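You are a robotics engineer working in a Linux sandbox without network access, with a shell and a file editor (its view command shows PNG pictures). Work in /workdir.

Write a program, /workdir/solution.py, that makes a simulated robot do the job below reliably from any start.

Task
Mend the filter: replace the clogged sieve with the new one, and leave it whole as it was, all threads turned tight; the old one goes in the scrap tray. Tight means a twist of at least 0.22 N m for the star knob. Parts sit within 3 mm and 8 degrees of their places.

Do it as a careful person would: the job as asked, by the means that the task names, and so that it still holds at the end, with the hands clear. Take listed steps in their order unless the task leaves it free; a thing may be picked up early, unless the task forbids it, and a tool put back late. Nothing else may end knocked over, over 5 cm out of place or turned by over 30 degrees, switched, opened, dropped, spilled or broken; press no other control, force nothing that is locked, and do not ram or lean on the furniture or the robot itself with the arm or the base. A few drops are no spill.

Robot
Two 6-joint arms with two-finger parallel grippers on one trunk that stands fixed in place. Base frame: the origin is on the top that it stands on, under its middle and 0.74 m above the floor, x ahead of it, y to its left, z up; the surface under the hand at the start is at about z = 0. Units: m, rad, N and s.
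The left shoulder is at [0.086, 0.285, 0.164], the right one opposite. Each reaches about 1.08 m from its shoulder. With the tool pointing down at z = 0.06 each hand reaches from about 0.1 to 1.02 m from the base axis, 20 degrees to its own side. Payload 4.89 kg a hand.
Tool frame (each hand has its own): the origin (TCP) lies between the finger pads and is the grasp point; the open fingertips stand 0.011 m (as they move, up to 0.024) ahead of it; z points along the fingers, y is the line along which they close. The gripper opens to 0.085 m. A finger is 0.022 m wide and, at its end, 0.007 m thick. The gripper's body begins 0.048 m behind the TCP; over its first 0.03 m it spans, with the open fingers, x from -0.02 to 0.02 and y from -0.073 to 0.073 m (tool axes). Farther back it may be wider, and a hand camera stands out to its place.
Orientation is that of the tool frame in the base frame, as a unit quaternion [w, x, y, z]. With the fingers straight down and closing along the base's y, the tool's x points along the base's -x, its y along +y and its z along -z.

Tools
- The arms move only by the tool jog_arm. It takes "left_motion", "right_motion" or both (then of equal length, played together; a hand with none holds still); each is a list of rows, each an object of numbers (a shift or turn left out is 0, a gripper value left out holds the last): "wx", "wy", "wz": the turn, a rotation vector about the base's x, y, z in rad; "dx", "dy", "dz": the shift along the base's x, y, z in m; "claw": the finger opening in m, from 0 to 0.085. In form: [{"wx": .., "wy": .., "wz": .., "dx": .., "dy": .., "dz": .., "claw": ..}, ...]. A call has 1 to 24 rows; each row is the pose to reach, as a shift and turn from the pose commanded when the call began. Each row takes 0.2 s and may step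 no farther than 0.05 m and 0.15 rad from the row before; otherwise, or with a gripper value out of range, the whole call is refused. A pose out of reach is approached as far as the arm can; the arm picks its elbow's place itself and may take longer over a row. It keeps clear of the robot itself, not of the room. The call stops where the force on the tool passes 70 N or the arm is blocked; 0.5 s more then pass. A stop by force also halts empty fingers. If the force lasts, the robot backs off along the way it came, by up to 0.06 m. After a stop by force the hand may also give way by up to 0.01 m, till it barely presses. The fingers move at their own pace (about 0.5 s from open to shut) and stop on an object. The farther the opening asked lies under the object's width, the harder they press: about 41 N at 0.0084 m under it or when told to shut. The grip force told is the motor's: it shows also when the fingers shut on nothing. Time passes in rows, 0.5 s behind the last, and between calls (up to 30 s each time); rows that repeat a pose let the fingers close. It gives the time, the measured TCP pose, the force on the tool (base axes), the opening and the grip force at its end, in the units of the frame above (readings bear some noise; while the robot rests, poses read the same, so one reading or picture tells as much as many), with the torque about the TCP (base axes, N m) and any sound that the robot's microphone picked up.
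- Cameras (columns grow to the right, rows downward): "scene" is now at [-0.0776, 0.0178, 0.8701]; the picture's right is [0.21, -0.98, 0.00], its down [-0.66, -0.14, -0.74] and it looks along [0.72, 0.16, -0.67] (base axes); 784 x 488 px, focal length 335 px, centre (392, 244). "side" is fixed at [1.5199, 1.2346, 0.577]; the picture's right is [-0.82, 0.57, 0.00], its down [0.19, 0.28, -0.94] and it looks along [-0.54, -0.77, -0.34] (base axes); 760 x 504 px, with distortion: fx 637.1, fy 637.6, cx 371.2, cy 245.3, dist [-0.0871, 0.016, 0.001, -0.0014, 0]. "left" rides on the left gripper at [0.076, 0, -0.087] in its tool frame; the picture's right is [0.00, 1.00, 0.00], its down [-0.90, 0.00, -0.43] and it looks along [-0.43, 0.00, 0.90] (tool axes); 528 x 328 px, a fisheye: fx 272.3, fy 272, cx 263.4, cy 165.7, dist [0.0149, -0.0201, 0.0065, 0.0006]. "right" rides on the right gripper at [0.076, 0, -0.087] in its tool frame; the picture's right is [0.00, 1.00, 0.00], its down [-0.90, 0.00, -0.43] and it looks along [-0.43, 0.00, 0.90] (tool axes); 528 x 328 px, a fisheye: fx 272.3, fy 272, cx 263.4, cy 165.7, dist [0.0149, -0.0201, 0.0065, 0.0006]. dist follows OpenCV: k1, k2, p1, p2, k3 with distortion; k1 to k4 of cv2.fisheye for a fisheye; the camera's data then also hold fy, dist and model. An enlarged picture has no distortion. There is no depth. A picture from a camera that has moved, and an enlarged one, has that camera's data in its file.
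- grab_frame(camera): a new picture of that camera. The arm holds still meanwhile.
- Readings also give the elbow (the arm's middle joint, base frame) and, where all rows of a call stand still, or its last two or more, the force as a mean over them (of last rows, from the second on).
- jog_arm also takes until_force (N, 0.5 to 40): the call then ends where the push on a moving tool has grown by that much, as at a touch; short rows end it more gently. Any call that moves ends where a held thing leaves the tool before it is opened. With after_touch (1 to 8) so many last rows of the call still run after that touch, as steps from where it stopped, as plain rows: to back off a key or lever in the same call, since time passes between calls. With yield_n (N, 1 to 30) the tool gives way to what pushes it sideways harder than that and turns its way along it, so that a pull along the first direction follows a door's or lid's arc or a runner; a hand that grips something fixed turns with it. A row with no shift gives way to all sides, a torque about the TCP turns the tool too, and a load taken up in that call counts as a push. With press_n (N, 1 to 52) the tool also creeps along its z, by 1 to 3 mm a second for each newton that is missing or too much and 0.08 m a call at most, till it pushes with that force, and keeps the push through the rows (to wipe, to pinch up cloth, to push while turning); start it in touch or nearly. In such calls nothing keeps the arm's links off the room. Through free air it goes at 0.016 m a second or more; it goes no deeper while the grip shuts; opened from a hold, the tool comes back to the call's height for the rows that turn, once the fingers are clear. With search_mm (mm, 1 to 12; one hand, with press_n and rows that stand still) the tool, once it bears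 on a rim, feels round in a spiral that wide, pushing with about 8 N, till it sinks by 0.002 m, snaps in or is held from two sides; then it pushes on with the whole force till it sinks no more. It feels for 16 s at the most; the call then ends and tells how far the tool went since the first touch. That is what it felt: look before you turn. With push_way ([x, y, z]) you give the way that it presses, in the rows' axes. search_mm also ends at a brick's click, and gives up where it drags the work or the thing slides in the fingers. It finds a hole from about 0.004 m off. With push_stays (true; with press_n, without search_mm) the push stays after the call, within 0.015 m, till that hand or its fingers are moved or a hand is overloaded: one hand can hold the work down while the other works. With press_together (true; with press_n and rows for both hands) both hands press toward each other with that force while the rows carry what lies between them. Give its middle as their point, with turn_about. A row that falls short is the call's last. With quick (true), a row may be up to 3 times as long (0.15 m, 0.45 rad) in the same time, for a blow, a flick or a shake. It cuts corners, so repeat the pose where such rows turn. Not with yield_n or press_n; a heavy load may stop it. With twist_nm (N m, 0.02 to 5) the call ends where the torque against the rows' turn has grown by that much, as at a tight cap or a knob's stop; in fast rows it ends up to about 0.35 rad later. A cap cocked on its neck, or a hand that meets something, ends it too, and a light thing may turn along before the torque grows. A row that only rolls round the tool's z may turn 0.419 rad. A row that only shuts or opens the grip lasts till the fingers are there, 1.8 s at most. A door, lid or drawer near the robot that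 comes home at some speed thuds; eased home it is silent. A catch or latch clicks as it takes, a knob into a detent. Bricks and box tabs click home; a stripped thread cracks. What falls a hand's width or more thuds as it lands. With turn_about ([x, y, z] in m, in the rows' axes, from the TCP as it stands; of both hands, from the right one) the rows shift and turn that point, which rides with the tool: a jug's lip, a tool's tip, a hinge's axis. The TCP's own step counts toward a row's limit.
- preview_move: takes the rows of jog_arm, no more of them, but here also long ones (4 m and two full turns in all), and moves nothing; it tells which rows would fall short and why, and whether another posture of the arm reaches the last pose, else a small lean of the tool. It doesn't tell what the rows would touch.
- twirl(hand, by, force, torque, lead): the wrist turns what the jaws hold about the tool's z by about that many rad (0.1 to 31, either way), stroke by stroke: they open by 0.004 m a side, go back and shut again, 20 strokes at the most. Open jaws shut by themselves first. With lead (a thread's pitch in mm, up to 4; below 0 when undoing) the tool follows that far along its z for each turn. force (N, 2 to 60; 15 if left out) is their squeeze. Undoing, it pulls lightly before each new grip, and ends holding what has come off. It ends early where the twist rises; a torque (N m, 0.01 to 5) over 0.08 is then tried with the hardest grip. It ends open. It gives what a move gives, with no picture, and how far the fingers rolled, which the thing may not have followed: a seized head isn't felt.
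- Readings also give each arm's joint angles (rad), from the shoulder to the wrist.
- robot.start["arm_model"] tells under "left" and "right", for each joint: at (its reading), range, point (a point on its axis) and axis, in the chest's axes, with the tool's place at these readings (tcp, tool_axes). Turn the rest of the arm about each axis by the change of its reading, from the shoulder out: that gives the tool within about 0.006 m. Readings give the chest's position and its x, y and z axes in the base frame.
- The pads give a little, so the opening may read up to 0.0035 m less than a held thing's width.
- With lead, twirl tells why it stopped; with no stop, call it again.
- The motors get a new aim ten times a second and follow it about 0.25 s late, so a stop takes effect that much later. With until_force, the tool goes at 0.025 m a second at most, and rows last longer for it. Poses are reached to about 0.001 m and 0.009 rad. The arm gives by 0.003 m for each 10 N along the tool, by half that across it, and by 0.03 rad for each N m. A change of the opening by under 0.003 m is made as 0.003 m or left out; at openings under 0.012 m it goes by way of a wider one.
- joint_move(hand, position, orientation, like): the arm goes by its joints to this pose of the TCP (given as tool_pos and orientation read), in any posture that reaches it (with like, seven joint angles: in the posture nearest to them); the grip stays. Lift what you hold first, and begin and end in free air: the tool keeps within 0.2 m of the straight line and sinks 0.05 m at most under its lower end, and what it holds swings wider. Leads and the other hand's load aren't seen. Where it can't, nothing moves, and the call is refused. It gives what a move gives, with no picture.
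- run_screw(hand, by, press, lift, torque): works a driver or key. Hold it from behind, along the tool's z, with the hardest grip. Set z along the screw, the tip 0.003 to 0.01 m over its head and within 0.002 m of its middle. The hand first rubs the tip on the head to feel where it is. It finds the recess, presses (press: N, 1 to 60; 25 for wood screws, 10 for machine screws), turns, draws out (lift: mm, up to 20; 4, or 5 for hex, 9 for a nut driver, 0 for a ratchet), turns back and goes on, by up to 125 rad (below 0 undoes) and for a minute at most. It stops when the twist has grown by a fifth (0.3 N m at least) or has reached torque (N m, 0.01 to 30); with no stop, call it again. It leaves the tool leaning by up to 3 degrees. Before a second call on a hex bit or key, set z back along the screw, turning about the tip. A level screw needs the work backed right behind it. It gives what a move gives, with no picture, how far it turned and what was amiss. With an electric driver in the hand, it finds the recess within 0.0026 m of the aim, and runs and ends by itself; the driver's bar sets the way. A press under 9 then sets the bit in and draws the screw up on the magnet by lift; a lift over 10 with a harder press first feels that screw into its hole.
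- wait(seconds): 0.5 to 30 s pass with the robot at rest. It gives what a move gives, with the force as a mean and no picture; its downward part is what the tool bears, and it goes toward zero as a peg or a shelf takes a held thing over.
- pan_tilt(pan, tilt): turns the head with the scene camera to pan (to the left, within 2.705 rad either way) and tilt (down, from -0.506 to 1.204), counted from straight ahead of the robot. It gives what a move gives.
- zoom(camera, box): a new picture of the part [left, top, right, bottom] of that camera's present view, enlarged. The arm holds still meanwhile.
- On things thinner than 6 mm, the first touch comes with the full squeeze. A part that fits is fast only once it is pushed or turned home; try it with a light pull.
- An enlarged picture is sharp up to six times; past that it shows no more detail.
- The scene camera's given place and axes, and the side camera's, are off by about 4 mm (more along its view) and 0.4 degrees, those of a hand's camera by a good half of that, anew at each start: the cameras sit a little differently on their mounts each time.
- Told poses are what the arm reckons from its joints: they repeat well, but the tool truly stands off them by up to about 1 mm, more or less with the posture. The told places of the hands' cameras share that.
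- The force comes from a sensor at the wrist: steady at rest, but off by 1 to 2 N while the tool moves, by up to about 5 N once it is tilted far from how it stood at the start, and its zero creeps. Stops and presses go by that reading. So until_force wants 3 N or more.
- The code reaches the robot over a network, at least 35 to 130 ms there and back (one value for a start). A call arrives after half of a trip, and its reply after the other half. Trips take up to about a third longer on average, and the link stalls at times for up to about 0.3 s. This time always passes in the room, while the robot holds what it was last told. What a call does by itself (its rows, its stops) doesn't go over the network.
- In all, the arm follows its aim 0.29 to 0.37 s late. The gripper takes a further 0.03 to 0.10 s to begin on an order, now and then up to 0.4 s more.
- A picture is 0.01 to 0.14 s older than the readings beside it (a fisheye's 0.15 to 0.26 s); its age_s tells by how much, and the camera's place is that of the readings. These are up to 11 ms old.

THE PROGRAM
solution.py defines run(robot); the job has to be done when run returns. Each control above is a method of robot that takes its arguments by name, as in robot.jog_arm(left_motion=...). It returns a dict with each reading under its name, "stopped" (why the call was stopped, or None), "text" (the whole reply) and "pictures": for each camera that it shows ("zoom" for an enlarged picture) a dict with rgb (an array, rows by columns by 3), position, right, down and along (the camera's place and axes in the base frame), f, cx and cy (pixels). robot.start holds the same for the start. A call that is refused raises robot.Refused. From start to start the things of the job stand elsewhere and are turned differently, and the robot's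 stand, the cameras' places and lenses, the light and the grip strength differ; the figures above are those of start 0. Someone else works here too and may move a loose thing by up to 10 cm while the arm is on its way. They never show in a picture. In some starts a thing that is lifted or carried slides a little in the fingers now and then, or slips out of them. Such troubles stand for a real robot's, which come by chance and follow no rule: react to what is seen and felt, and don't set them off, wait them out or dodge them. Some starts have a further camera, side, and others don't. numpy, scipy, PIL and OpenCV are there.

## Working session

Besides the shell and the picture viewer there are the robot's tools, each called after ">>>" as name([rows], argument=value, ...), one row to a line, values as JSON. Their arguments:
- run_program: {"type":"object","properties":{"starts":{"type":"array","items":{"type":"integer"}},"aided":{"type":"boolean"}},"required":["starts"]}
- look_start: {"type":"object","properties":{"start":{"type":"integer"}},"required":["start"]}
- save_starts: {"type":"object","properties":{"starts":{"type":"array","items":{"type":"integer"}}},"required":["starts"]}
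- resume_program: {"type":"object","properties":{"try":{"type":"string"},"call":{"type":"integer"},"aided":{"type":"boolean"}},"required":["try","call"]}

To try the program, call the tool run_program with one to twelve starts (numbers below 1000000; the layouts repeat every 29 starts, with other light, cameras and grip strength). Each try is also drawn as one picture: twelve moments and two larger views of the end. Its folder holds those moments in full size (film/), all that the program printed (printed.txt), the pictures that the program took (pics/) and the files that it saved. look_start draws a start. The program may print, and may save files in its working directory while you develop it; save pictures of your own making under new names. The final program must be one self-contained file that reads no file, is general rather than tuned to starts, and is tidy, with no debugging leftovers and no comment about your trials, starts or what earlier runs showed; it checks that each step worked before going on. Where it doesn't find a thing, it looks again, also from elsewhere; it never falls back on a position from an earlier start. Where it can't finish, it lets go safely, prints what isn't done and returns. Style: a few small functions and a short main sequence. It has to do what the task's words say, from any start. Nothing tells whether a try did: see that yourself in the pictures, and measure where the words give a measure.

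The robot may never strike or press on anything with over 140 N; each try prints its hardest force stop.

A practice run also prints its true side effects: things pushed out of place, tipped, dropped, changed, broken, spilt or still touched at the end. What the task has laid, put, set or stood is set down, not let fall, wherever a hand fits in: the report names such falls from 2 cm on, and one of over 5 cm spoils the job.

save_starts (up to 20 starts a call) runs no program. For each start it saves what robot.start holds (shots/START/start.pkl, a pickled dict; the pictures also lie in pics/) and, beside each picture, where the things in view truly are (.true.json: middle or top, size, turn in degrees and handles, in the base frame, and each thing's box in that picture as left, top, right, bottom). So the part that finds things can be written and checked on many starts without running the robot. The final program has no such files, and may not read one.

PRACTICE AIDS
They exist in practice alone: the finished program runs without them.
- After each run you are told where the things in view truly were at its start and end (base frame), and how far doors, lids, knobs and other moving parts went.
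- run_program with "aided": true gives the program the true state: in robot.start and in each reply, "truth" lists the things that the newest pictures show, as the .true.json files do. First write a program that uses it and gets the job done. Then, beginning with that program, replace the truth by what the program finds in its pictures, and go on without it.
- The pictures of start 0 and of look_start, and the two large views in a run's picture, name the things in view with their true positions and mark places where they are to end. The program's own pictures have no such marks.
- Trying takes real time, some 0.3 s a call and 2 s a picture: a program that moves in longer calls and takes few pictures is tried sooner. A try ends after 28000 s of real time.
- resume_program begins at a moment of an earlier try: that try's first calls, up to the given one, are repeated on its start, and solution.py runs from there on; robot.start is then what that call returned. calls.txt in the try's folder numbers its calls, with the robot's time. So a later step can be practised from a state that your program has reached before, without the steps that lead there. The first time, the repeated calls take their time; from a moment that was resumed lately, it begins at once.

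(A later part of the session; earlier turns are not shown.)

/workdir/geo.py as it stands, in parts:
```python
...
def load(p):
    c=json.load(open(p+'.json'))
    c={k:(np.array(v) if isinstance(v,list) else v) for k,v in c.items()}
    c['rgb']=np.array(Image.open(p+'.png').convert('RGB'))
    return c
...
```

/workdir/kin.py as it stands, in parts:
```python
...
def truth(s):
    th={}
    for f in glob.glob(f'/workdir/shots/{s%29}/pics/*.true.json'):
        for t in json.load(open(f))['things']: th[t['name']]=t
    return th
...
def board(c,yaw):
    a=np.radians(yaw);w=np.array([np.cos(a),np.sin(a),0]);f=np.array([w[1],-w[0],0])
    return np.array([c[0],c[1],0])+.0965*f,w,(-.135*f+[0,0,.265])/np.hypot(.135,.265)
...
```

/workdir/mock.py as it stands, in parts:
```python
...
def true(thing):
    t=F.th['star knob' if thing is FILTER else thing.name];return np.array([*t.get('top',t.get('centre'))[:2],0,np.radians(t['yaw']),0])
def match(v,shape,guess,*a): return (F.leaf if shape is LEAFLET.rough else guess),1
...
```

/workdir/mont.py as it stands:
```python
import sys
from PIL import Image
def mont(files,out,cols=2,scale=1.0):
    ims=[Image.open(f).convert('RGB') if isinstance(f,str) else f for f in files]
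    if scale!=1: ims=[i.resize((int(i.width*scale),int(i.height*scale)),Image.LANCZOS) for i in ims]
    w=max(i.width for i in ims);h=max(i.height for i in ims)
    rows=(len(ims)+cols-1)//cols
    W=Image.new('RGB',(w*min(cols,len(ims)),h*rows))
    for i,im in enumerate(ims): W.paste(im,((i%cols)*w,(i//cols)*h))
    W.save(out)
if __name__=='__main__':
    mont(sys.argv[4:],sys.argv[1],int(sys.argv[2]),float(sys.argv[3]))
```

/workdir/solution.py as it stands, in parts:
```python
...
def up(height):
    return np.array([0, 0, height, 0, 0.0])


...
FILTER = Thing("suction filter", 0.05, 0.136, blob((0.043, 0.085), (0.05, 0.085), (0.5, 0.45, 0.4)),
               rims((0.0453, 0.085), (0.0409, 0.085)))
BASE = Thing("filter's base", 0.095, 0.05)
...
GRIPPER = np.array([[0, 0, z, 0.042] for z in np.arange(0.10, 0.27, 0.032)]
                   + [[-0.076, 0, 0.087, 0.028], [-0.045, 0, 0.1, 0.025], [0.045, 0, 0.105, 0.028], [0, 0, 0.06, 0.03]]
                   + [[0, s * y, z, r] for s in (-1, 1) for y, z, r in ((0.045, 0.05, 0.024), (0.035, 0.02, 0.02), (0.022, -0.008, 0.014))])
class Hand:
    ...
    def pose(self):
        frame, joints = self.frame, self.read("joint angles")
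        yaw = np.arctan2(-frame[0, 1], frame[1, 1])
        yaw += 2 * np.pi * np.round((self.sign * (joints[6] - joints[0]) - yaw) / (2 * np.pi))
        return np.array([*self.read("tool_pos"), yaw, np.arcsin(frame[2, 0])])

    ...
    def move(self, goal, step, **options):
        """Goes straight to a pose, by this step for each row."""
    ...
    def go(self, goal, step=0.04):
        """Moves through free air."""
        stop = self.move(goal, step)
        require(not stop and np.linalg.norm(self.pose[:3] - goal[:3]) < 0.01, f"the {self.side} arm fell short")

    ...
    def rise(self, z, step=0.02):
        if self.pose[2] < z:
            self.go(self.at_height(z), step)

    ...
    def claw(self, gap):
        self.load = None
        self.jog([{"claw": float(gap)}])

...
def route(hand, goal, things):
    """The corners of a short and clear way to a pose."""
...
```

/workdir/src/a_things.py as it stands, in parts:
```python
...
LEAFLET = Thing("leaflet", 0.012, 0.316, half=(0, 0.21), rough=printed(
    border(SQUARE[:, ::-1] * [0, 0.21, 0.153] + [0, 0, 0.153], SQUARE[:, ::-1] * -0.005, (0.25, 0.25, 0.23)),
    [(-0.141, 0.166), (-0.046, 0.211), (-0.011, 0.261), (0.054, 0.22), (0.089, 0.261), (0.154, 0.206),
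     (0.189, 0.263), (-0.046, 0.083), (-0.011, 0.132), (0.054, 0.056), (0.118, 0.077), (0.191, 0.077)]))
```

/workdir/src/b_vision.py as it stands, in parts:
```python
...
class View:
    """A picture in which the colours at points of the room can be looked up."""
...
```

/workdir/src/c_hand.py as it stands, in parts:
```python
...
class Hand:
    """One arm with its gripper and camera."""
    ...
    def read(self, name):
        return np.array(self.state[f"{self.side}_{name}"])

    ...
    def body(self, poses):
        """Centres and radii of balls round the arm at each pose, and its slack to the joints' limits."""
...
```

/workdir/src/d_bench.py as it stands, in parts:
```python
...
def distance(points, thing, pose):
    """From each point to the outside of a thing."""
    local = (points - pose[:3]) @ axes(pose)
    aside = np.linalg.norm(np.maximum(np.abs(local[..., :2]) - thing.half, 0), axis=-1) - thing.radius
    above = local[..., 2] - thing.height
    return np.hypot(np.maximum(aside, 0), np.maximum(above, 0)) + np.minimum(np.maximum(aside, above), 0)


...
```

```bash
cd /workdir && awk '/>> scrap/{f=1} f' runs/015_start93/log.txt | cut -c1-230 | head -50; grep -h "leant" runs/015_start*/log.txt | cut -c1-260; cat runs/015_start101/printed.txt | tail -5
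```

```text
116 381 >> scrap
116 381 >> take clogged sieve
117 385 jog l 11 [0.8297 0.1594 0.2396] [-2.094 -0.     0.004] [-0.5, -0.5, 1.0] 0.0 0.0301  
118 387 jog l 1 [0.829  0.158  0.2398] [-2.094  0.     0.007] [-0.5, -0.6, 0.5] -0.01 0.0301  
119 387 LOC suction filter [ 0.8592  0.2097 -0.0007  0.5235  0.    ] [0.89, 0.85, 0.85] moved 0 err [ 0.2 -0.3 -0.7] tilt 0
119 387 >> grasp clogged sieve
120 388 jog l 1 [0.829  0.158  0.2397] [-2.094 -0.     0.004] [-0.6, -0.4, 0.1] -0.01 0.0331  
121 390 jog l 4 [0.8582 0.2072 0.1851] [-2.096  0.349 -0.006] [-0.8, 0.1, 0.5] -0.03 0.0328  
122 395 jog l 23 [0.8577 0.2071 0.074 ] [-2.094  0.348  0.008] [-0.8, 0.2, 0.6] -0.04 0.0328  
122 395 low -0.3 0.0
123 396 jog l 1 [0.8577 0.2071 0.0741] [-2.092  0.349  0.007] [-0.5, -0.1, 1.0] -0.02 0.018  
124 400 jog l 15 [0.8572 0.2069 0.2219] [-2.096  0.348 -0.004] [-0.4, 0.3, -0.3] -0.03 0.018  
125 402 jog l 4 [0.8048 0.284  0.214 ] [-2.434  0.349  0.   ] [-0.3, -0.5, -0.3] 0.01 0.018  
126 403 jog l 1 [0.7919 0.2992 0.1964] [-2.4    0.349  0.   ] [-0.3, 0.1, 0.2] -0.02 0.018  
127 404 jog l 3 [0.7627 0.3295 0.1385] [-2.092  0.353 -0.   ] [-1.0, 0.1, 0.2] -0.04 0.018  
128 405 jog l 1 [0.7629 0.3295 0.1386] [-2.092  0.353 -0.   ] [-0.9, 0.1, 0.4] -0.04 0.018  
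129 405 LOC scrap tray None [0.36, 0.76, 0.76, 0.36, 0.76, 0.76]  true (array([0.823, 0.418, 0.   ]), 0)
129 405 >> scan
130 410 jog l 20 [0.5771 0.0442 0.4521] [-0.111  0.347  0.005] [-1.0, -0.7, 1.3] -0.05 0.018  {'left hand out of reach, approached as far as the arm can': 'row 19 (row 19: joint 3 at its end (1 is at the shoulder); short by 0.015 
130 410 SETBACK the left arm fell short
130 410 >> recover
131 411 jog r 1 [ 0.4494 -0.4501  0.4496] [0.    0.    0.002] [1.3, 1.4, 0.0] -0.01 0.0121  
131 411 >> park
131 411 Traceback (most recent call last):
  File "solution.py", line 791, in run
    try: _run(P)
         ~~~~^^^
  File "solution.py", line 720, in run
    reason = job.persist(*step)
  File "solution.py", line 692, in persist
    self.recover()
    ~~~~~~~~~~~~^^
  File "solution.py", line 755, in g
    return f(s, *a, **k)
  File "solution.py", line 682, in recover
    self.park(hand)
    ~~~~~~~~~^^^^^^
  File "solution.py", line 755, in g
    return f(s, *a, **k)
  File "solution.py", line 564, in park
    feet, room = self.parking(hand.load, hand.load.leans)
                 ~~~~~~~~~~~~^^^^^^^^^^^^^^^^^^^^^^^^^^^^
  File "solution.py", line 557, in parking
    feet = PARKING[bare(self.overview, PARKING, part.radius) & (self.gaps(PARKING) > part.radius + 0.008)]
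                   ~~~~^^^^^^^^^^^^^^^^^^^^^^^^^^^^^^^^^^^^^
  File "solution.py", line 204, in bare
    steps = colours - np.nanmedian(colours, axis=(1, 2), keepdims=True)
                      ~~~~~~~~~~~~^^^^^^^^^^^^^^^^^^^^^^^^^^^^^^^^^^^^^
    return np.nanmean(a, axis, out=out, keepdims=keepdims)
202 512 jog l 9 [0.9984 0.3035 0.0354] [ 2.785  0.353 -0.004] [0.7, 0.8, 0.8] 0.0 0.0328  {'the left upper arm leant on something, up to 35 N': '', 'hardest press of base, trunk or arm so far': '35 N'}
203 517 jog l 20 [0.9972 0.3037 0.2247] [2.789 0.356 0.004] [0.4, 1.1, 0.1] -0.03 0.0328  {'the left upper arm leant on something, up to 35 N': '', 'hardest press of base, trunk or arm so far': '35 N'}
213 537 jog l 9 [0.9977 0.3031 0.036 ] [2.793 0.351 0.001] [0.2, 0.8, 0.6] 0.01 0.0328  {'the left upper arm leant on something, up to 31 N': '', 'hardest press of base, trunk or arm so far': '35 N'}
214 542 jog l 20 [0.9971 0.3034 0.2252] [2.795 0.345 0.003] [0.0, 0.8, -0.2] -0.04 0.0328  {'the left upper arm leant on something, up to 31 N': '', 'hardest press of base, trunk or arm so far': '35 N'}
224 561 jog l 8 [0.9971 0.3037 0.0348] [2.788 0.353 0.   ] [0.5, 0.9, 1.0] 0.0 0.0328  {'the left upper arm leant on something, up to 26 N': '', 'hardest press of base, trunk or arm so far': '35 N'}
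225 566 jog l 20 [0.9966 0.3037 0.2263] [2.799 0.353 0.   ] [0.4, 0.7, 0.1] 0.0 0.0328  {'the left upper arm leant on something, up to 25 N': '', 'hardest press of base, trunk or arm so far': '35 N'}
235 586 jog l 9 [0.9983 0.3034 0.035 ] [ 2.786  0.351 -0.004] [0.4, 1.2, 1.1] -0.01 0.0328  {'the left upper arm leant on something, up to 28 N': '', 'hardest press of base, trunk or arm so far': '35 N'}
236 590 jog l 20 [0.9972 0.3036 0.2263] [2.79  0.349 0.01 ] [0.5, 1.1, 0.4] -0.04 0.0328  {'the left upper arm leant on something, up to 28 N': '', 'hardest press of base, trunk or arm so far': '35 N'}
Setback: the hand met something above the coarse strainer.
Setback: the hand met something above the coarse strainer.
Setback: the hand met something above the coarse strainer.
Setback: the hand met something above the coarse strainer.
Stopped, as the hand met something above the coarse strainer. Not done: put the coarse strainer in; put the splash baffle in; put the filter lid in; screw the star knob tight; take the hands clear.
```

```bash
cd /workdir && awk '/>> fit filter lid/{f=1} f' runs/015_start106/log.txt | cut -c1-200 | sed -n 12,36p; echo ....; awk '/>> fit splash/{f=1} f' runs/015_start107/log.txt | cut -c1-200 | sed -n 12,36p; echo ...; awk '/>> fit splash/{f=1} f' runs/015_start97/log.txt | cut -c1-200 | sed -n 12,70p
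```

```text
217 566 low -0.7 0.0
218 568 jog l 1 [0.9205 0.3658 0.0524] [ 1.742 -0.004 -0.007] [-0.2, 0.9, -0.8] 0.01 0.03  
219 569 jog l 3 [0.9208 0.3654 0.1022] [ 1.744 -0.006  0.002] [0.0, 0.5, -1.6] -0.01 0.03  
219 569 >> thread_on
220 571 jog l 5 [0.8858 0.3123 0.2512] [ 2.12  -0.003  0.004] [-0.2, 0.4, -1.6] -0.02 0.03  
221 573 jog l 3 [0.8662 0.2702 0.257 ] [ 1.832 -0.001 -0.004] [0.2, 1.0, -1.4] 0.0 0.03  
222 574 jog l 1 [0.848  0.2685 0.2399] [ 1.745  0.    -0.003] [0.8, 0.9, -1.0] 0.0 0.03  
223 575 jog l 1 [0.8482 0.2686 0.2394] [ 1.745  0.    -0.003] [0.9, 1.0, -0.8] 0.01 0.03  
224 575 LOC suction filter [ 0.859   0.2095  0.0007 -0.5668  0.    ] [0.78, 0.77, 0.78] moved 1 err [ 1.  -0.5  0.7] tilt 0
224 575 HELD filter lid [ 0.9 -0.4  2.1] [0.65] err [ 0.5 -0.5  1.5] tilt 0
225 576 jog l 2 [0.8585 0.2088 0.2101] [1.745 0.003 0.   ] [-0.6, 1.3, -0.8] 0.01 0.03  
226 578 jog l 4 [0.8586 0.209  0.1904] [1.745 0.004 0.002] [-0.7, 1.0, -0.6] 0.01 0.03  
227 580 jog l 9 [0.8591 0.2089 0.1786] [1.745 0.004 0.002] [-0.7, 0.7, -0.7] 0.0 0.03  
227 580 low 0.2 0.012
228 583 jog l 9 [0.859  0.2092 0.1347] [1.745 0.003 0.003] [-0.4, 1.2, -1.3] 0.02 0.03  
229 584 jog l 8 [0.8587 0.2091 0.1342] [ 1.745  0.003 -0.005] [-0.4, 1.2, 0.5] 0.01 0.03 row 3 (left hand): TOUCH 
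229 584 low 10.3 0.011
230 585 jog l 7 [0.859  0.2091 0.1341] [ 1.745  0.002 -0.001] [-1.0, 0.7, 0.4] 0.01 0.03 row 3 (left hand): TOUCH 
230 585 low 10.2 0.011
231 586 jog l 7 [0.859  0.2092 0.1341] [ 1.745  0.002 -0.001] [-1.1, 0.7, 0.4] 0.02 0.03 row 3 (left hand): TOUCH 
231 586 low 10.2 0.011
232 588 jog l 7 [0.859  0.2091 0.1341] [ 1.745  0.002 -0.001] [-1.0, 0.7, 0.2] 0.01 0.03 row 3 (left hand): TOUCH 
232 588 low 10.2 0.011
232 588 SETBACK the filter lid did not go down on its seat
232 588 >> recover
....
216 567 low 0.1 0.0
217 568 jog l 1 [0.9089 0.5695 0.0306] [ 1.742  0.    -0.003] [-0.9, -0.4, 2.6] -0.03 0.018  
218 569 jog l 3 [0.9088 0.5693 0.0792] [ 1.742  0.    -0.003] [0.0, 0.6, 0.2] -0.01 0.018  
218 569 >> thread_on
219 572 jog l 9 [0.8491 0.2689 0.2399] [ 1.745 -0.006  0.005] [0.7, 0.8, 0.4] 0.0 0.018  
220 573 jog l 1 [0.8491 0.2694 0.2397] [ 1.745 -0.006  0.005] [0.3, 0.6, 0.6] -0.01 0.018  
221 573 LOC suction filter [ 0.8595  0.2102 -0.0002  0.5235  0.    ] [0.89, 0.84, 0.84] moved 0 err [ 0.5  0.2 -0.2] tilt 0
221 573 HELD splash baffle [-0.2 -0.1 -3.3] [0.72] err [ 0.3 -0.2  0.4] tilt 1
222 574 jog l 2 [0.8597 0.2103 0.1917] [ 1.745 -0.008 -0.004] [0.0, 0.0, -0.7] -0.02 0.018  
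223 576 jog l 4 [0.859  0.2103 0.1718] [ 1.745 -0.005 -0.003] [-0.3, 0.1, -0.2] 0.0 0.018  
224 578 jog l 9 [0.8594 0.2103 0.1597] [ 1.745 -0.006  0.005] [0.1, -0.5, -0.3] 0.0 0.018  
224 578 low -0.1 0.012
225 581 jog l 8 [0.8593 0.21   0.123 ] [ 1.745 -0.005 -0.003] [0.7, 0.3, 0.9] -0.01 0.018 row 8 (left hand): TOUCH 
225 581 low 11.7 0.011
226 582 jog l 1 [0.8595 0.21   0.123 ] [ 1.745 -0.005  0.004] [1.5, 0.3, 2.6] -0.02 0.018  
227 583 jog l 8 [0.8595 0.21   0.123 ] [ 1.745 -0.006  0.005] [1.1, 0.2, 1.5] -0.02 0.018 row 3 (left hand): TOUCH 
227 583 low 11.7 0.011
228 584 jog l 1 [0.8595 0.2101 0.1229] [ 1.745 -0.007 -0.005] [0.7, 1.0, 3.9] -0.02 0.018  
229 585 jog l 8 [0.8595 0.2101 0.1229] [ 1.745 -0.005 -0.003] [1.2, 0.6, 2.4] -0.01 0.018 row 3 (left hand): TOUCH 
229 585 low 11.6 0.011
230 586 jog l 1 [0.8595 0.2101 0.1229] [ 1.745 -0.005 -0.003] [0.6, 0.9, 3.9] -0.02 0.018  
231 587 jog l 8 [0.8596 0.2101 0.123 ] [ 1.745 -0.006  0.005] [0.5, 0.2, 2.4] -0.02 0.018 row 4 (left hand): TOUCH 
231 587 low 11.7 0.011
231 587 SETBACK the splash baffle did not go down on its seat
231 587 >> recover
...
198 545 low 0.7 0.0
199 546 jog l 1 [0.9089 0.5335 0.0299] [ 1.742  0.002 -0.001] [-0.6, -0.4, 1.1] -0.01 0.0179  
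200 548 jog l 3 [0.9087 0.5334 0.0795] [ 1.742  0.002 -0.001] [-0.1, 0.1, 0.0] -0.01 0.0179  
200 548 >> thread_on
201 550 jog l 8 [0.8484 0.27   0.2406] [1.742 0.001 0.004] [-0.7, -0.5, 0.2] 0.0 0.0179  
202 551 jog l 1 [0.8484 0.2702 0.2405] [1.742 0.001 0.004] [-0.7, -0.6, 0.0] 0.01 0.0179  
203 551 LOC suction filter [0.859  0.2104 0.     0.5235 0.    ] [0.89, 0.85, 0.85] moved 1 err [0.  0.4 0. ] tilt 0
203 551 HELD splash baffle [0.7 0.3 0. ] [0.74] err [ 0.8 -0.1  0.5] tilt 0
204 552 jog l 3 [0.8593 0.2094 0.188 ] [ 1.749  0.    -0.003] [-0.8, 0.1, 0.4] -0.01 0.0179  
205 554 jog l 4 [0.8602 0.21   0.1681] [ 1.742  0.    -0.003] [-0.4, -0.2, 0.1] 0.01 0.0179  
206 556 jog l 8 [0.8597 0.2102 0.1615] [1.742 0.001 0.007] [-1.1, -0.3, 0.3] 0.02 0.0179 row 7 (left hand): TOUCH 
206 556 low 5.0 0.012
207 563 SEARCH l 1 [0.8595 0.2101 0.1137] [1.742 0.002 0.006] [-0.6, 0.2, 1.5] 0.01 0.0179 row 1 (left hand): it sank and bears again, or is held from two sides {'the left tool went since the first to
208 564 jog l 4 [0.8592 0.2101 0.1136] [ 1.742  0.002 -0.001] [0.0, -0.3, 1.6] 0.02 0.0179 row 3 (left hand): TOUCH 
208 564 low 5.6 0.011
209 565 jog l 1 [0.8592 0.2101 0.1136] [ 1.742  0.002 -0.001] [-1.0, -0.3, 0.8] 0.02 0.03  
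210 566 jog l 4 [0.8595 0.2101 0.1851] [ 1.742  0.002 -0.001] [-0.7, -0.8, -0.1] 0.0 0.03  
210 566 >> fit filter lid
210 566 >> take filter lid
210 566 >> bring_near filter lid
210 566 >> pick filter lid
211 568 jog l 6 [0.7051 0.0647 0.1818] [ 1.742  0.    -0.003] [-1.1, -0.5, 0.7] 0.01 0.03  
212 569 jog l 1 [0.7051 0.065  0.1817] [ 1.742  0.002 -0.001] [-0.9, -0.4, 0.2] 0.01 0.03  
213 569 LOC filter lid [0.7165 0.0065 0.0002 2.0944 0.    ] [0.95, 0.68, 0.68] moved 1 err [0.5 0.5 0.2] tilt 0
213 569 >> grasp filter lid
214 571 jog l 1 [0.7051 0.0649 0.1817] [ 1.742  0.002 -0.001] [-0.8, -0.1, 0.7] 0.02 0.0449  
215 572 jog l 3 [0.717  0.0068 0.0934] [ 1.751 -0.002  0.001] [-0.7, -0.2, 0.8] 0.01 0.0449  
216 574 jog l 9 [0.7164 0.0067 0.0529] [1.742 0.001 0.002] [-0.2, -0.5, 1.1] 0.01 0.0449  
216 574 low -0.1 0.0
217 576 jog l 1 [0.7164 0.0067 0.053 ] [1.742 0.001 0.002] [-0.2, -0.5, 0.6] 0.01 0.03  
218 578 jog l 3 [0.7166 0.0065 0.1028] [1.742 0.003 0.   ] [-0.3, -0.1, 0.7] -0.02 0.0 row 3 (left hand): the held thing left the tool 
218 578 SETBACK the part slipped out of the fingers
218 578 >> recover
219 579 jog l 1 [0.7166 0.0065 0.1028] [1.742 0.003 0.   ] [-0.2, -0.3, 0.4] -0.02 0.012  
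220 582 jog l 13 [0.7165 0.0064 0.2305] [ 1.742  0.002 -0.001] [-0.8, -0.2, 0.1] -0.02 0.012  
221 583 jog l 2 [0.7065 0.066  0.1818] [1.742 0.003 0.   ] [-0.7, -0.7, 0.7] 0.02 0.012  
222 584 jog l 1 [0.7065 0.0657 0.1818] [1.742 0.003 0.   ] [-0.5, -0.7, 0.6] 0.02 0.012  
223 584 LOC filter lid [0.7286 0.0095 0.0007 0.     0.    ] [0.95, 0.68, 0.68] moved 12 err [0.6 0.5 0.7] tilt 0
223 584 >> fit filter lid
223 584 >> take filter lid
223 584 >> bring_near filter lid
223 584 >> pick filter lid
224 585 jog l 1 [0.7173 0.0689 0.1814] [1.751 0.003 0.   ] [-0.9, -0.5, 0.1] 0.01 0.012  
225 586 jog l 1 [0.7172 0.0687 0.1817] [1.751 0.003 0.   ] [-0.9, -0.2, 0.5] 0.0 0.012  
226 586 LOC filter lid [0.7283 0.0095 0.0002 0.     0.    ] [0.96, 0.68, 0.68] moved 0 err [0.3 0.5 0.2] tilt 0
226 586 >> grasp filter lid
227 588 jog l 1 [0.7173 0.0686 0.1816] [ 1.751 -0.007  0.001] [-0.6, -0.5, 0.6] 0.0 0.0449  
228 589 jog l 3 [0.7286 0.009  0.0926] [1.742 0.003 0.   ] [-0.6, 0.1, 0.6] -0.02 0.0449  
229 591 jog l 8 [0.7287 0.0096 0.0539] [1.742 0.003 0.   ] [-0.3, -0.4, 0.5] 0.0 0.0449  
229 591 low 0.9 0.0
230 593 jog l 1 [0.7287 0.0096 0.0539] [1.745 0.003 0.   ] [-0.3, -0.5, 0.8] 0.01 0.03  
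231 594 jog l 3 [0.7286 0.0097 0.1035] [1.745 0.003 0.   ] [-0.3, -0.4, -0.4] -0.02 0.03  
231 594 >> thread_on
232 597 jog l 6 [0.791  0.1684 0.2281] [ 1.313  0.004 -0.002] [-0.5, -0.4, -0.4] 0.01 0.03  
233 598 jog l 5 [0.8194 0.2309 0.2232] [ 1.758 -0.002  0.004] [-0.7, -0.5, -0.2] 0.01 0.03  
234 600 jog l 2 [0.8481 0.2687 0.2394] [ 1.751 -0.004 -0.005] [-0.8, -0.7, -0.2] 0.01 0.03  
235 600 jog l 1 [0.8485 0.2687 0.2394] [ 1.751 -0.004 -0.005] [-0.8, -0.9, -0.3] 0.0 0.03  
236 600 LOC suction filter [ 0.859   0.2104 -0.0004  0.5235  0.    ] [0.76, 0.77, 0.77] moved 0 err [ 0.   0.4 -0.4] tilt 0
236 600 HELD filter lid [0.2 0.1 0.5] [0.67] err [0.1 0.6 1. ] tilt 1
```

View /workdir/runs/015_start101/film.png

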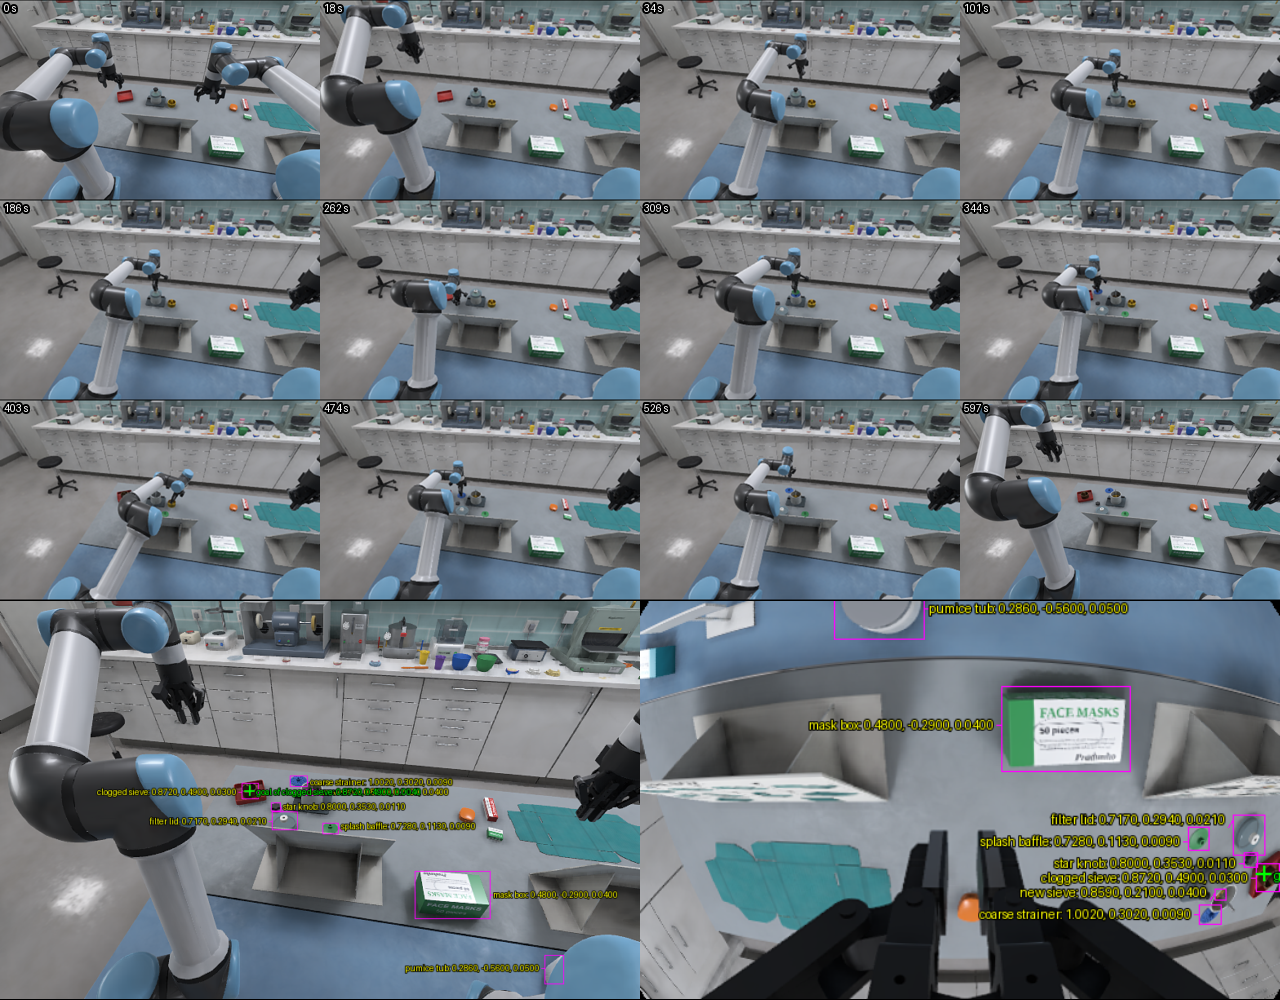

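```bash
cd /workdir && for s in 106 107; do awk '/did not go down/{f=1} f' runs/015_start$s/log.txt | grep -E "low|HELD|LOC|SEARCH" | head -10 | cut -c1-160; echo; done; grep -E "other scores|LOC" runs/015_start101/log.txt | head -3; cat mock.py; ls runs/015_start101 | head -20; cat shots/101/*.true.json 2>/dev/null | head -5; ls shots | head -50 | tr '\n' ' '
```

```text
238 602 low 9.4 0.016
243 607 LOC filter lid [0.7771 0.0666 0.0009 1.3963 0.    ] [0.93, 0.66, 0.66] moved 1 err [ 1.1 -0.4  0.9] tilt 0
245 608 LOC filter lid [0.777  0.0666 0.0009 1.3963 0.    ] [0.93, 0.66, 0.66] moved 0 err [ 1.  -0.4  0.9] tilt 0
248 613 low 0.0 0.0
255 622 LOC suction filter [ 0.859   0.2099  0.0005 -0.5668  0.    ] [0.77, 0.76, 0.76] moved 0 err [ 1.  -0.1  0.5] tilt 0
255 622 HELD filter lid [ 0.2 -0.5  1.4] [0.67] err [ 0.6 -0.3  1.5] tilt 0
258 628 low 0.0 0.012
260 632 low 6.7 0.011
265 638 LOC star knob [0.7881 0.3542 0.0014 2.7877 0.    ] [0.99, 0.74, 0.74] moved 0 err [0.1 0.2 0.9] tilt 0
268 645 low -0.5 0.0

235 599 low 16.1 0.016
240 603 LOC splash baffle [0.8964 0.5699 0.     1.3963 0.    ] [0.93, 0.66, 0.66] moved 0 err [1.4 0.9 0. ] tilt 0
242 604 LOC splash baffle [0.8964 0.5699 0.0004 1.3963 0.    ] [0.92, 0.67, 0.67] moved 0 err [1.4 0.9 0.4] tilt 0
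245 610 low -0.4 0.0
250 616 LOC suction filter [ 0.8598  0.2101 -0.0004  0.5235  0.    ] [0.92, 0.84, 0.84] moved 0 err [ 0.8  0.1 -0.4] tilt 0
250 616 HELD splash baffle [-0.5 -0.1 -6.1] [0.7] err [ 0.4 -0.5  0.9] tilt 0
253 621 low 0.1 0.012
255 625 low 6.0 0.011
260 632 LOC filter lid [ 0.8003  0.5102 -0.0009  2.0944  0.    ] [0.98, 0.67, 0.67] moved 0 err [ 1.3  0.2 -0.9] tilt 0
263 637 low 0.2 0.0

17 25 other scores [0.53]
17 25 LOC star knob [ 0.8602  0.2101  0.117  -0.5235  0.    ] [0.96, 0.84, 0.85] moved 5 err [ 0.2  0.1 -3.5] tilt 0
20 28 LOC star knob [ 0.8602  0.2103  0.1168 -0.5283  0.    ] [0.91, 0.82, 0.84] moved 0 err [ 0.2  0.3 -3.7] tilt 0
"""kinematic dry run of the planner on the true layouts"""
import sys,time,pickle
import numpy as np
src=''.join(open(f'src/{n}.py').read() for n in('a_things','b_vision','c_hand','d_bench','e_job'))
exec(src)
import kin
np.set_printoptions(precision=3,suppress=True,linewidth=200)
class Fake:
    def __init__(s,seed):
        s.start=pickle.load(open(f'shots/{seed}/start.pkl','rb'));s.st={k:v for k,v in s.start.items() if k!='pictures'};s.n=0;s.t=0
        s.th=kin.truth(seed);s.low={'left':(1,),'right':(1,)};s.span=0
        lf=s.th['leaflet'];o,w,u=kin.board(lf['centre'],lf['yaw']);s.leaf=np.array([*o,np.radians(lf['yaw']-90),.524])
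    def jog_arm(s,left_motion=None,right_motion=None,**k):
        side='left' if left_motion else 'right';rows=left_motion or right_motion;h=getattr(s.job,side);s.n+=1;s.t+=.2*len(rows)+.6
        p0=np.array(s.st[side+'_tool_pos']);R0=Rotation.from_quat(np.roll(s.st[side+'_orientation'],-1));prev=np.zeros(6)
        for r in rows:
            v=np.array([r.get(k,0) for k in('dx','dy','dz','wx','wy','wz')])
            assert np.linalg.norm(v[:3]-prev[:3])<=.05 and (Rotation.from_rotvec(v[3:])*Rotation.from_rotvec(prev[3:]).inv()).magnitude()<=.15;prev=v
            s.st=dict(s.st);y0=h.pose[3]
            s.st[side+'_tool_pos']=p0+v[:3];s.st[side+'_orientation']=np.roll((Rotation.from_rotvec(v[3:])*R0).as_quat(),1)
            s.st[side+'_joint angles']=[0]*6+[h.sign*y0];h.state=s.st
            if 'claw' in r: s.st[side+'_finger_gap']=r['claw']
            c,rad,sl=h.body(h.pose[None]);d=(distance(c,LEAFLET,s.leaf)-rad).min()+.012
            s.low[side]=min(s.low[side],(round(d,3),s.job.what,h.load.name[:5] if h.load else '',str(h.pose.round(2))));s.span=max(s.span,.815-sl[0]/2)
        return s.st
    def twirl(s,by,**k): return dict(s.st,stopped='come off' if by<0 else 'torque',left_finger_gap=.036)
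    Refused=KeyError
Hand.holds=lambda s,p:True
Hand.view=lambda s,zoom=True:None
def lower(s,goal,gently=0):
    r={.016:.006,.011:.005}.get(gently,0);s.go(goal+up(r));return r
Hand.lower=lower
def true(thing):
    t=F.th['star knob' if thing is FILTER else thing.name];return np.array([*t.get('top',t.get('centre'))[:2],0,np.radians(t['yaw']),0])
def match(v,shape,guess,*a): return (F.leaf if shape is LEAFLET.rough else guess),1
def locate(v,th,guess): return guess
def bare(v,feet,r): return apart(feet,true(NEW_SIEVE))>r+.033
Job.spot=lambda s,thing,rank=0:s.at.__setitem__(thing,true(thing))
_sd=Job.set_down;_init=Job.__init__
def init(s,r): _init(s,r);r.job=s;s.what='';s.log=[]
def sd(s,hand,*a):
    p=hand.load;s.what=p.name[:6];_sd(s,hand,*a);foot=s.at[p];s.log.append(f'{hand.side[0]}:{p.name.split()[0][:3]} {foot[0]:.2f},{foot[1]:.2f}'+(f' L{hand.lean:.2f}' if hand.lean else ''))
Job.set_down=sd;Job.__init__=init
import io,contextlib
for seed in map(int,sys.argv[1:]) if sys.argv[1:] else range(29):
    F=f=Fake(seed);t0=time.time();o=io.StringIO()
    with contextlib.redirect_stdout(o): run(f)
    print(seed,f.low['left'],f.low['right'][0],'span %.3f'%f.span,f.n,round(f.t),'cpu',round(time.time()-t0),' '.join(f.job.log),'' if o.getvalue().startswith('The new') else repr(o.getvalue()[:90]),flush=True)
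calls.txt
film
film.png
log.txt
pics
printed.txt
recs.pkl
solution.py
0 1 10 11 12 13 14 15 16 17 18 19 2 20 21 22 23 24 25 26 27 28 3 4 5 6 7 8 9 
```

```bash
cd /workdir && cat data.py | head -40; cat kin.py | head -60; python3 - <<'E'
import json,glob
for f in glob.glob('shots/14/pics/*scene.true.json')+glob.glob('shots/14/*scene*true.json'):
    for t in json.load(open(f)): print(t)
E
```

```text
import glob,pickle,sys,time
exec(''.join(open(f'/workdir/src/{n}.py').read() for n in('a_things','b_vision','c_hand','d_bench')))
import geo
BOWL=FILTER
from PIL import Image
from mont import mont
np.set_printoptions(precision=2,suppress=True,linewidth=200)
THINGS={t.name:t for t in(KNOB,LID,BAFFLE,STRAINER,NEW_SIEVE,OLD_SIEVE,BOWL,TRAY)}
def records(d):
    R=pickle.load(open(d+'/recs.pkl','rb'));V={r['n']:r for r in R if r['kind']=='view'}
    out=[]
    for v,f in zip(V.values(),[f for f in sorted(glob.glob(d+'/pics/*.json')) if '/000_' not in f]): v['file']=f
    for r in R:
        if r['kind']!='view':
            v=V[r['n']];t=v['truth'][r['thing']];th=THINGS[r['thing']]
            c=t.get('centre') if th is not TRAY else [*t.get('top',t.get('centre'))[:2],th.height/2]
            z=0 if th is BOWL else c[2]-th.height/2
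            out.append(dict(v,**r,dir=d,T=np.array([c[0],c[1],z,np.radians(t['yaw'])*(th in(KNOB,TRAY)),0]),th=th))
    return out
def getview(r,mount=np.zeros(3)):
    f=r['file']
    return View(geo.load(f[:-5]),r['pose'][:3]+r['frame']@(mount+[-.076,0,.087]))
def draw(v,items,scale=1):
    im=v.picture['rgb'].copy();c=dict(v.picture,position=v.origin)
    for sh,p,col in items:
        for u,w in geo.proj(c,placed((sh.inner+sh.outer)/2,p[None])[0]): cv2.circle(im,(int(round(u)),int(round(w))),0,col,-1)
    return Image.fromarray(im)
def solve(obs):
    A=[];b=[]
    for v,fr,p,z in obs:
        sl=(p[:2]-v.origin[:2])/(v.origin[2]-z)
        A.append(np.c_[np.eye(2),-np.c_[np.eye(2),sl]@fr]);b.append(p[:2])
    A=np.vstack(A);b=np.concatenate(b);x=np.linalg.lstsq(A,b,rcond=None)[0]
    return x,(A@x-b)
import numpy as np, json, glob
from scipy.spatial.transform import Rotation as Rot
SIDE={'left':1,'right':-1}
def truth(s):
    th={}
    for f in glob.glob(f'/workdir/shots/{s%29}/pics/*.true.json'):
        for t in json.load(open(f))['things']: th[t['name']]=t
    return th
def tool(yaw=0.,lean=(0,0,0)):
    return (Rot.from_rotvec(lean)*Rot.from_rotvec([0,0,yaw])).as_matrix()@np.diag([-1.,1,-1])
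def links(hand,p,R):
    s=SIDE[hand];B=np.array([0.06,0.42*s,0.164]);z=R[:,2]
    W=p-0.242*z;d=W-B
    a=np.arctan2(d[1],d[0])+s*np.arcsin(0.134/np.hypot(d[0],d[1]))
    u=np.array([np.cos(a),np.sin(a),0]);n=np.array([-u[1],u[0],0])
    v=np.cross(z,n);v/=np.linalg.norm(v)
    W1=W-0.1*v
    r,h=(W1-B)@u,W1[2]-B[2];D=np.hypot(r,h)
    if D>0.816: return None
    el=np.arctan2(h,r)+np.arccos((D*D+.425**2-.392**2)/(2*D*.425))
    E=B+.425*(np.cos(el)*u+[0,0,np.sin(el)])
    o=-s*n
    return [(B+.138*o,E+.138*o,.055),(E+.147*o,E+.007*o,.058),(E+.007*o,W1-.127*o,.04),(W1-.147*o,W1,.042),(W1-.01*v,W+.01*v,.042),(W-.02*z,p-.1*z,.042),
        (p-.1*z,p-.087*z+.076*R[:,0],.028),(p-.06*z-.04*R[:,1],p-.06*z+.04*R[:,1],.025),(p-.06*z,p,.022)]
def board(c,yaw):
    a=np.radians(yaw);w=np.array([np.cos(a),np.sin(a),0]);f=np.array([w[1],-w[0],0])
    return np.array([c[0],c[1],0])+.0965*f,w,(-.135*f+[0,0,.265])/np.hypot(.135,.265)
def clear(L,b,each=False):
    o,w,up=b;out=[]
    for A,B,r in L:
        P=A+np.linspace(0,1,15)[:,None]*(B-A)-o
        Q=np.clip(P@w,-.21,.21)[:,None]*w+np.clip(P@up,0,.297)[:,None]*up
        out.append(np.linalg.norm(P-Q,axis=1).min()-r)
    return out if each else min(out)
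time_s
things
```

```bash
cd /workdir && cat > t15.py <<'E'
exec(open('data.py').read())
import kin,json
th=kin.truth(101);print(th['leaflet'])
lf=th['leaflet'];o,w,u=kin.board(lf['centre'],lf['yaw']);leaf=np.array([*o,np.radians(lf['yaw']-90),.524]);print('true leaf',leaf)
R=pickle.load(open('runs/015_start101/recs.pkl','rb'));V=[r for r in R if r['kind']=='view']
fs=[f for f in sorted(glob.glob('runs/015_start101/pics/*.json')) if '/000_' not in f]
views=[View(geo.load(f[:-5]),r['pose'][:3]+r['frame']@np.array([-.076,0,.087])) for r,f in list(zip(V,fs))[:3]]
est,sc=match(views,LEAFLET.rough,np.array([0.67, 0.22, 0, 0, 0.524]),.22,0,.5);print('est',est,sc)
class Rb: start={}
h=Hand(Rb,'left')
for p in ([0.9984,0.3035,0.0354,2.785,-0.353],[0.9984,0.3035,0.031,2.785,-0.353],[0.9984,0.3035,0.045,2.785,-0.353]):
    c,r,sl=h.body(np.array([p]))
    for L in (leaf,est):
        d=(distance(c,LEAFLET,L)-r)[0];i=d.argmin();print(p,'min %.4f'%d.min(),i,c[0,i],'slack',sl)
print(c[0,:36],r[:36])
E
python3 t15.py; grep -n "^20[12]" runs/015_start101/calls.txt | cut -c1-300
```

```text
{'name': 'leaflet', 'centre': [0.516, 0.118, 0.133], 'size': [0.42, 0.193, 0.265], 'yaw': 92.0, 'tilt': 0, 'foot_top_z': [0.0, 0.265], 'box': [-46, 17, 212, 149]}
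true leaf [0.61 0.12 0.   0.03 0.52]
est [0.61 0.13 0.   0.04 0.52] 0.5273646093703588
[0.9984, 0.3035, 0.0354, 2.785, -0.353] min 0.0080 10 [0.45 0.29 0.35] slack [0.02]
[0.9984, 0.3035, 0.0354, 2.785, -0.353] min 0.0080 10 [0.45 0.29 0.35] slack [0.02]
[0.9984, 0.3035, 0.031, 2.785, -0.353] min 0.0062 10 [0.45 0.29 0.34] slack [0.02]
[0.9984, 0.3035, 0.031, 2.785, -0.353] min 0.0062 10 [0.45 0.29 0.34] slack [0.02]
[0.9984, 0.3035, 0.045, 2.785, -0.353] min 0.0119 10 [0.45 0.29 0.35] slack [0.02]
[0.9984, 0.3035, 0.045, 2.785, -0.353] min 0.0119 10 [0.45 0.29 0.35] slack [0.02]
[[0.07 0.28 0.16]
 [0.11 0.28 0.18]
 [0.15 0.29 0.21]
 [0.19 0.29 0.23]
 [0.24 0.29 0.25]
 [0.28 0.29 0.27]
 [0.32 0.3  0.29]
 [0.36 0.3  0.31]
 [0.41 0.3  0.33]
 [0.45 0.3  0.35]
 [0.45 0.29 0.35]
 [0.45 0.33 0.35]
 [0.45 0.37 0.35]
 [0.44 0.4  0.35]
 [0.44 0.44 0.35]
 [0.44 0.44 0.35]
 [0.48 0.44 0.34]
 [0.51 0.44 0.33]
 [0.54 0.44 0.32]
 [0.58 0.45 0.31]
 [0.61 0.45 0.3 ]
 [0.65 0.45 0.29]
 [0.68 0.45 0.28]
 [0.72 0.45 0.27]
 [0.75 0.45 0.26]
 [0.78 0.45 0.25]
 [0.82 0.45 0.24]
 [0.82 0.47 0.24]
 [0.82 0.44 0.24]
 [0.82 0.4  0.24]
 [0.82 0.36 0.24]
 [0.83 0.33 0.24]
 [0.83 0.33 0.24]
 [0.86 0.33 0.25]
 [0.89 0.33 0.26]
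 [0.92 0.33 0.27]] [0.06 0.06 0.06 0.06 0.06 0.06 0.06 0.06 0.06 0.06 0.06 0.06 0.06 0.06 0.06 0.04 0.04 0.04 0.04 0.04 0.04 0.04 0.04 0.04 0.04 0.04 0.04 0.04 0.04 0.04 0.04 0.04 0.04 0.04 0.04 0.04]
201:201 510.0 s jog_arm
202:202 512.5 s jog_arm
```

```bash
cd /workdir && python3 - <<'E'
import pickle,json,numpy as np
s=pickle.load(open('shots/14/start.pkl','rb'))
print(json.dumps(s['arm_model']['left'])[:1800])
E
ls runs/015_start101/film; ls shots/14/pics
```

```text
{"at": [-0.31905, -0.07575, 0.00017, 1.56678, 1.49208, 1.57062, -0.31922], "range": [[-2.96706, 2.96706], [-1.65806, 1.95477], [0.0, 0.0], [0.03491, 2.86234], [-1.15192, 4.76475], [-2.96706, 2.96706], [-3.05433, 3.05433]], "point": [[0.06, 0.42, 0.0], [0.1033, 0.289, 0.0], [0.1033, 0.289, 0.0], [0.0317, 0.4033, 0.4238], [0.4027, 0.5258, 0.455], [0.4426, 0.4052, 0.455], [0.5376, 0.4366, 0.3551]], "axis": [[0.0, 0.0, -1.0], [-0.3136, 0.9496, 0.0], [0.0, 0.0, 0.0], [-0.3136, 0.9496, 0.0], [0.3136, -0.9496, 0.0], [0.9496, 0.3136, 0.001], [-0.001, -0.0002, 1.0]], "slides": [false, false, false, false, false, false, false], "tcp": [0.5378, 0.4366, 0.2131], "tool_axes": [[-1.0, 0.0002, -0.001], [0.0002, 1.0, 0.0002], [0.001, 0.0002, -1.0]]}
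00_0s.png
01_18s.png
02_34s.png
03_101s.png
04_186s.png
05_262s.png
06_309s.png
07_344s.png
08_403s.png
09_474s.png
10_526s.png
11_597s.png
000_left.json
000_left.png
000_left.true.json
000_right.json
000_right.png
000_right.true.json
000_scene.json
000_scene.png
000_scene.true.json
000_side.json
000_side.png
000_side.true.json
```

```bash
cd /workdir && cp solution.py old/solution_015.py && cat > e2.py <<'E'

np.set_printoptions(precision=3,suppress=True,linewidth=200)
def run(robot):
    h=Hand(robot,'left');r=Hand(robot,'right')
    leaf=np.array([0.516+0.0965*np.cos(np.radians(2)),0.118+0.0965*np.sin(np.radians(2)),0,np.radians(2),.524])
    things={LEAFLET:leaf,FILTER:np.array([.86,.21,0,0,0]),BASE:np.array([.86,.21,0,0,0])}
    r.claw(0);r.rise(.48,.04);r.go(np.array([0.45, -0.45, 0.45, 0, 0]));h.claw(.033);h.rise(.48,.04)
    names=['upper']*10+['elbow']*5+['fore']*12+['knuck']*5+['link']*4+['grip%d'%i for i in range(len(GRIPPER))]
    tests=[([0.998,0.303,0.07,2.785,-0.35],[0,0,-1]),([0.97,0.12,0.09,0,0.1],[0,0,-1]),([0.93,-0.04,0.09,0,0.15],[0,0,-1]),([0.99,0.42,0.09,0,0.15],[0,0,-1]),
           ([0.68,0.12,0.03,np.pi/2,0],[-1,0,0]),([0.70,0.12,0.03,0,0],[-1,0,0]),([0.68,0.12,0.03,2.4,0],[-1,0,0]),([0.68,0.0,0.03,-np.pi/2,0],[-1,0,0]),([0.66,0.12,0.12,np.pi/2,0],[-1,0,0]),([0.58,0.12,0.16,np.pi/2,0],[-1,0,0])]
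    for p,d in tests:
        p=np.array(p,float);d=np.array([*d,0,0],float)
        try:
            for c in route(h,p+up(.15),things): h.go(c)
            h.go(p,.02)
        except Setback as e: print('fail',p,e);continue
        f0=h.read('ft_force');hit=''
        for i in range(60):
            c,rad,sl=h.body(h.pose[None]);dd=(distance(c,LEAFLET,leaf)-rad)[0]
            if h.pose[2]<.028 and d[2] or sl[0]<0: break
            stop=h.move(h.pose+d*(.002 if dd.min()<.025 else .008),.01)
            hit=[k for k in h.state if 'leant' in k] or stop or (np.linalg.norm(h.read('ft_force')-f0)>3 and str(h.read('ft_force')-f0))
            if hit: break
        c,rad,sl=h.body(h.pose[None]);dd=(distance(c,LEAFLET,leaf)-rad)[0]
        print(h.pose,hit,'|',[(names[i],int(i),round(dd[i]*1000)) for i in np.argsort(dd)[:4]],c[0,dd.argmin()],'elbow',h.read('elbow'),c[0,14])
        h.move(h.pose-d*.03,.01);h.rise(.25)
E
cat src/{a_things,b_vision,c_hand,d_bench}.py e2.py > solution.py
```

```text
(no output)
```

>>> run_program(starts=[14], aided=true)

```text
start 14: the program ran to its end; ended at 457 s after 396 calls; force stops 0; side effects: none; picture: runs/016_start14/film.png
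truly, at the start (base frame, m): new sieve middle [0.839, 0.074, 0.026], turned 112.0 degrees; coarse strainer middle [0.86, 0.21, 0.075], turned 90.0 degrees; splash baffle middle [0.86, 0.21, 0.093], turned 90.0 degrees; filter lid middle [0.86, 0.21, 0.099], turned 90.0 degrees; star knob middle [0.86, 0.21, 0.131], turned 90.0 degrees; scrap tray top [0.872, 0.49, 0.004], turned 115.0 degrees; mask box middle [0.48, -0.29, 0.04], turned 94.0 degrees; leaflet middle [0.516, 0.118, 0.133], turned 92.0 degrees
truly, at the end (base frame, m): new sieve middle [0.839, 0.074, 0.026], turned 112.0 degrees; coarse strainer middle [0.86, 0.21, 0.075], turned 90.0 degrees; splash baffle middle [0.86, 0.21, 0.093], turned 90.0 degrees; filter lid middle [0.86, 0.21, 0.099], turned 90.0 degrees; star knob middle [0.86, 0.21, 0.131], turned 90.0 degrees; scrap tray top [0.872, 0.49, 0.004], turned 115.0 degrees; leaflet middle [0.438, 0.203, 0.133], turned 73.0 degrees; mask box middle [0.48, -0.29, 0.04], turned 94.0 degrees; pumice tub middle [0.286, -0.56, 0.05], turned -70.0 degrees; suction filter middle [0.86, 0.21, 0.067], turned 90.0 degrees
[ 0.998  0.303  0.053  2.788 -0.355] ['the left upper arm leant on something, up to 6 N'] | [('elbow', 10, 16), ('elbow', 11, 16), ('upper', 8, 16), ('upper', 9, 19)] [0.448 0.294 0.353] elbow [0.441 0.434 0.353] [0.44  0.441 0.353]
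fail [0.97 0.12 0.09 0.   0.1 ] the left arm fell short
fail [ 0.93 -0.04  0.09  0.    0.15] the left arm fell short
fail [0.99 0.42 0.09 0.   0.15] the left arm fell short
[ 0.581  0.12   0.03   1.568 -0.003] [ 2.3 -0.1  2.2] | [('knuck', 31, -27), ('link', 32, -27), ('grip9', 45, -24), ('grip12', 48, -23)] [0.485 0.15  0.272] elbow [0.248 0.355 0.54 ] [0.25  0.362 0.54 ]
[ 0.574  0.12   0.031 -0.    -0.004] False | [('knuck', 31, -31), ('link', 32, -31), ('grip7', 43, -31), ('grip10', 46, -30)] [0.48  0.149 0.273] elbow [0.244 0.355 0.541] [0.247 0.362 0.541]
[ 0.563  0.12   0.03   2.403 -0.001] [2.4 0.2 1.9] | [('knuck', 31, -43), ('link', 32, -43), ('grip9', 45, -40), ('grip8', 44, -37)] [0.467 0.15  0.272] elbow [0.237 0.357 0.545] [0.24  0.363 0.545]
[ 0.56   0.     0.029 -1.568  0.003] False | [('knuck', 31, -42), ('link', 32, -42), ('grip0', 36, -38), ('grip9', 45, -38)] [0.472 0.048 0.271] elbow [0.263 0.304 0.519] [0.267 0.31  0.519]
[0.516 0.12  0.12  1.568 0.   ] False | [('grip9', 45, -36), ('grip0', 36, -28), ('grip6', 42, -23), ('grip12', 48, -17)] [0.516 0.12  0.18 ] elbow [0.153 0.38  0.577] [0.155 0.387 0.577]
[0.461 0.12  0.161 1.565 0.   ] False | [('grip0', 36, -53), ('grip8', 44, -37), ('grip7', 43, -35), ('grip6', 42, -30)] [0.46  0.12  0.261] elbow [0.091 0.4   0.588] [0.094 0.407 0.587]
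```

```bash
cd /workdir && ls runs/015_start93/pics/*.png | tail -1 | xargs -I{} cp {} view/a.png; python3 -c "
from PIL import Image; print(Image.open('view/a.png').size)"
```

```text
(528, 528)
```

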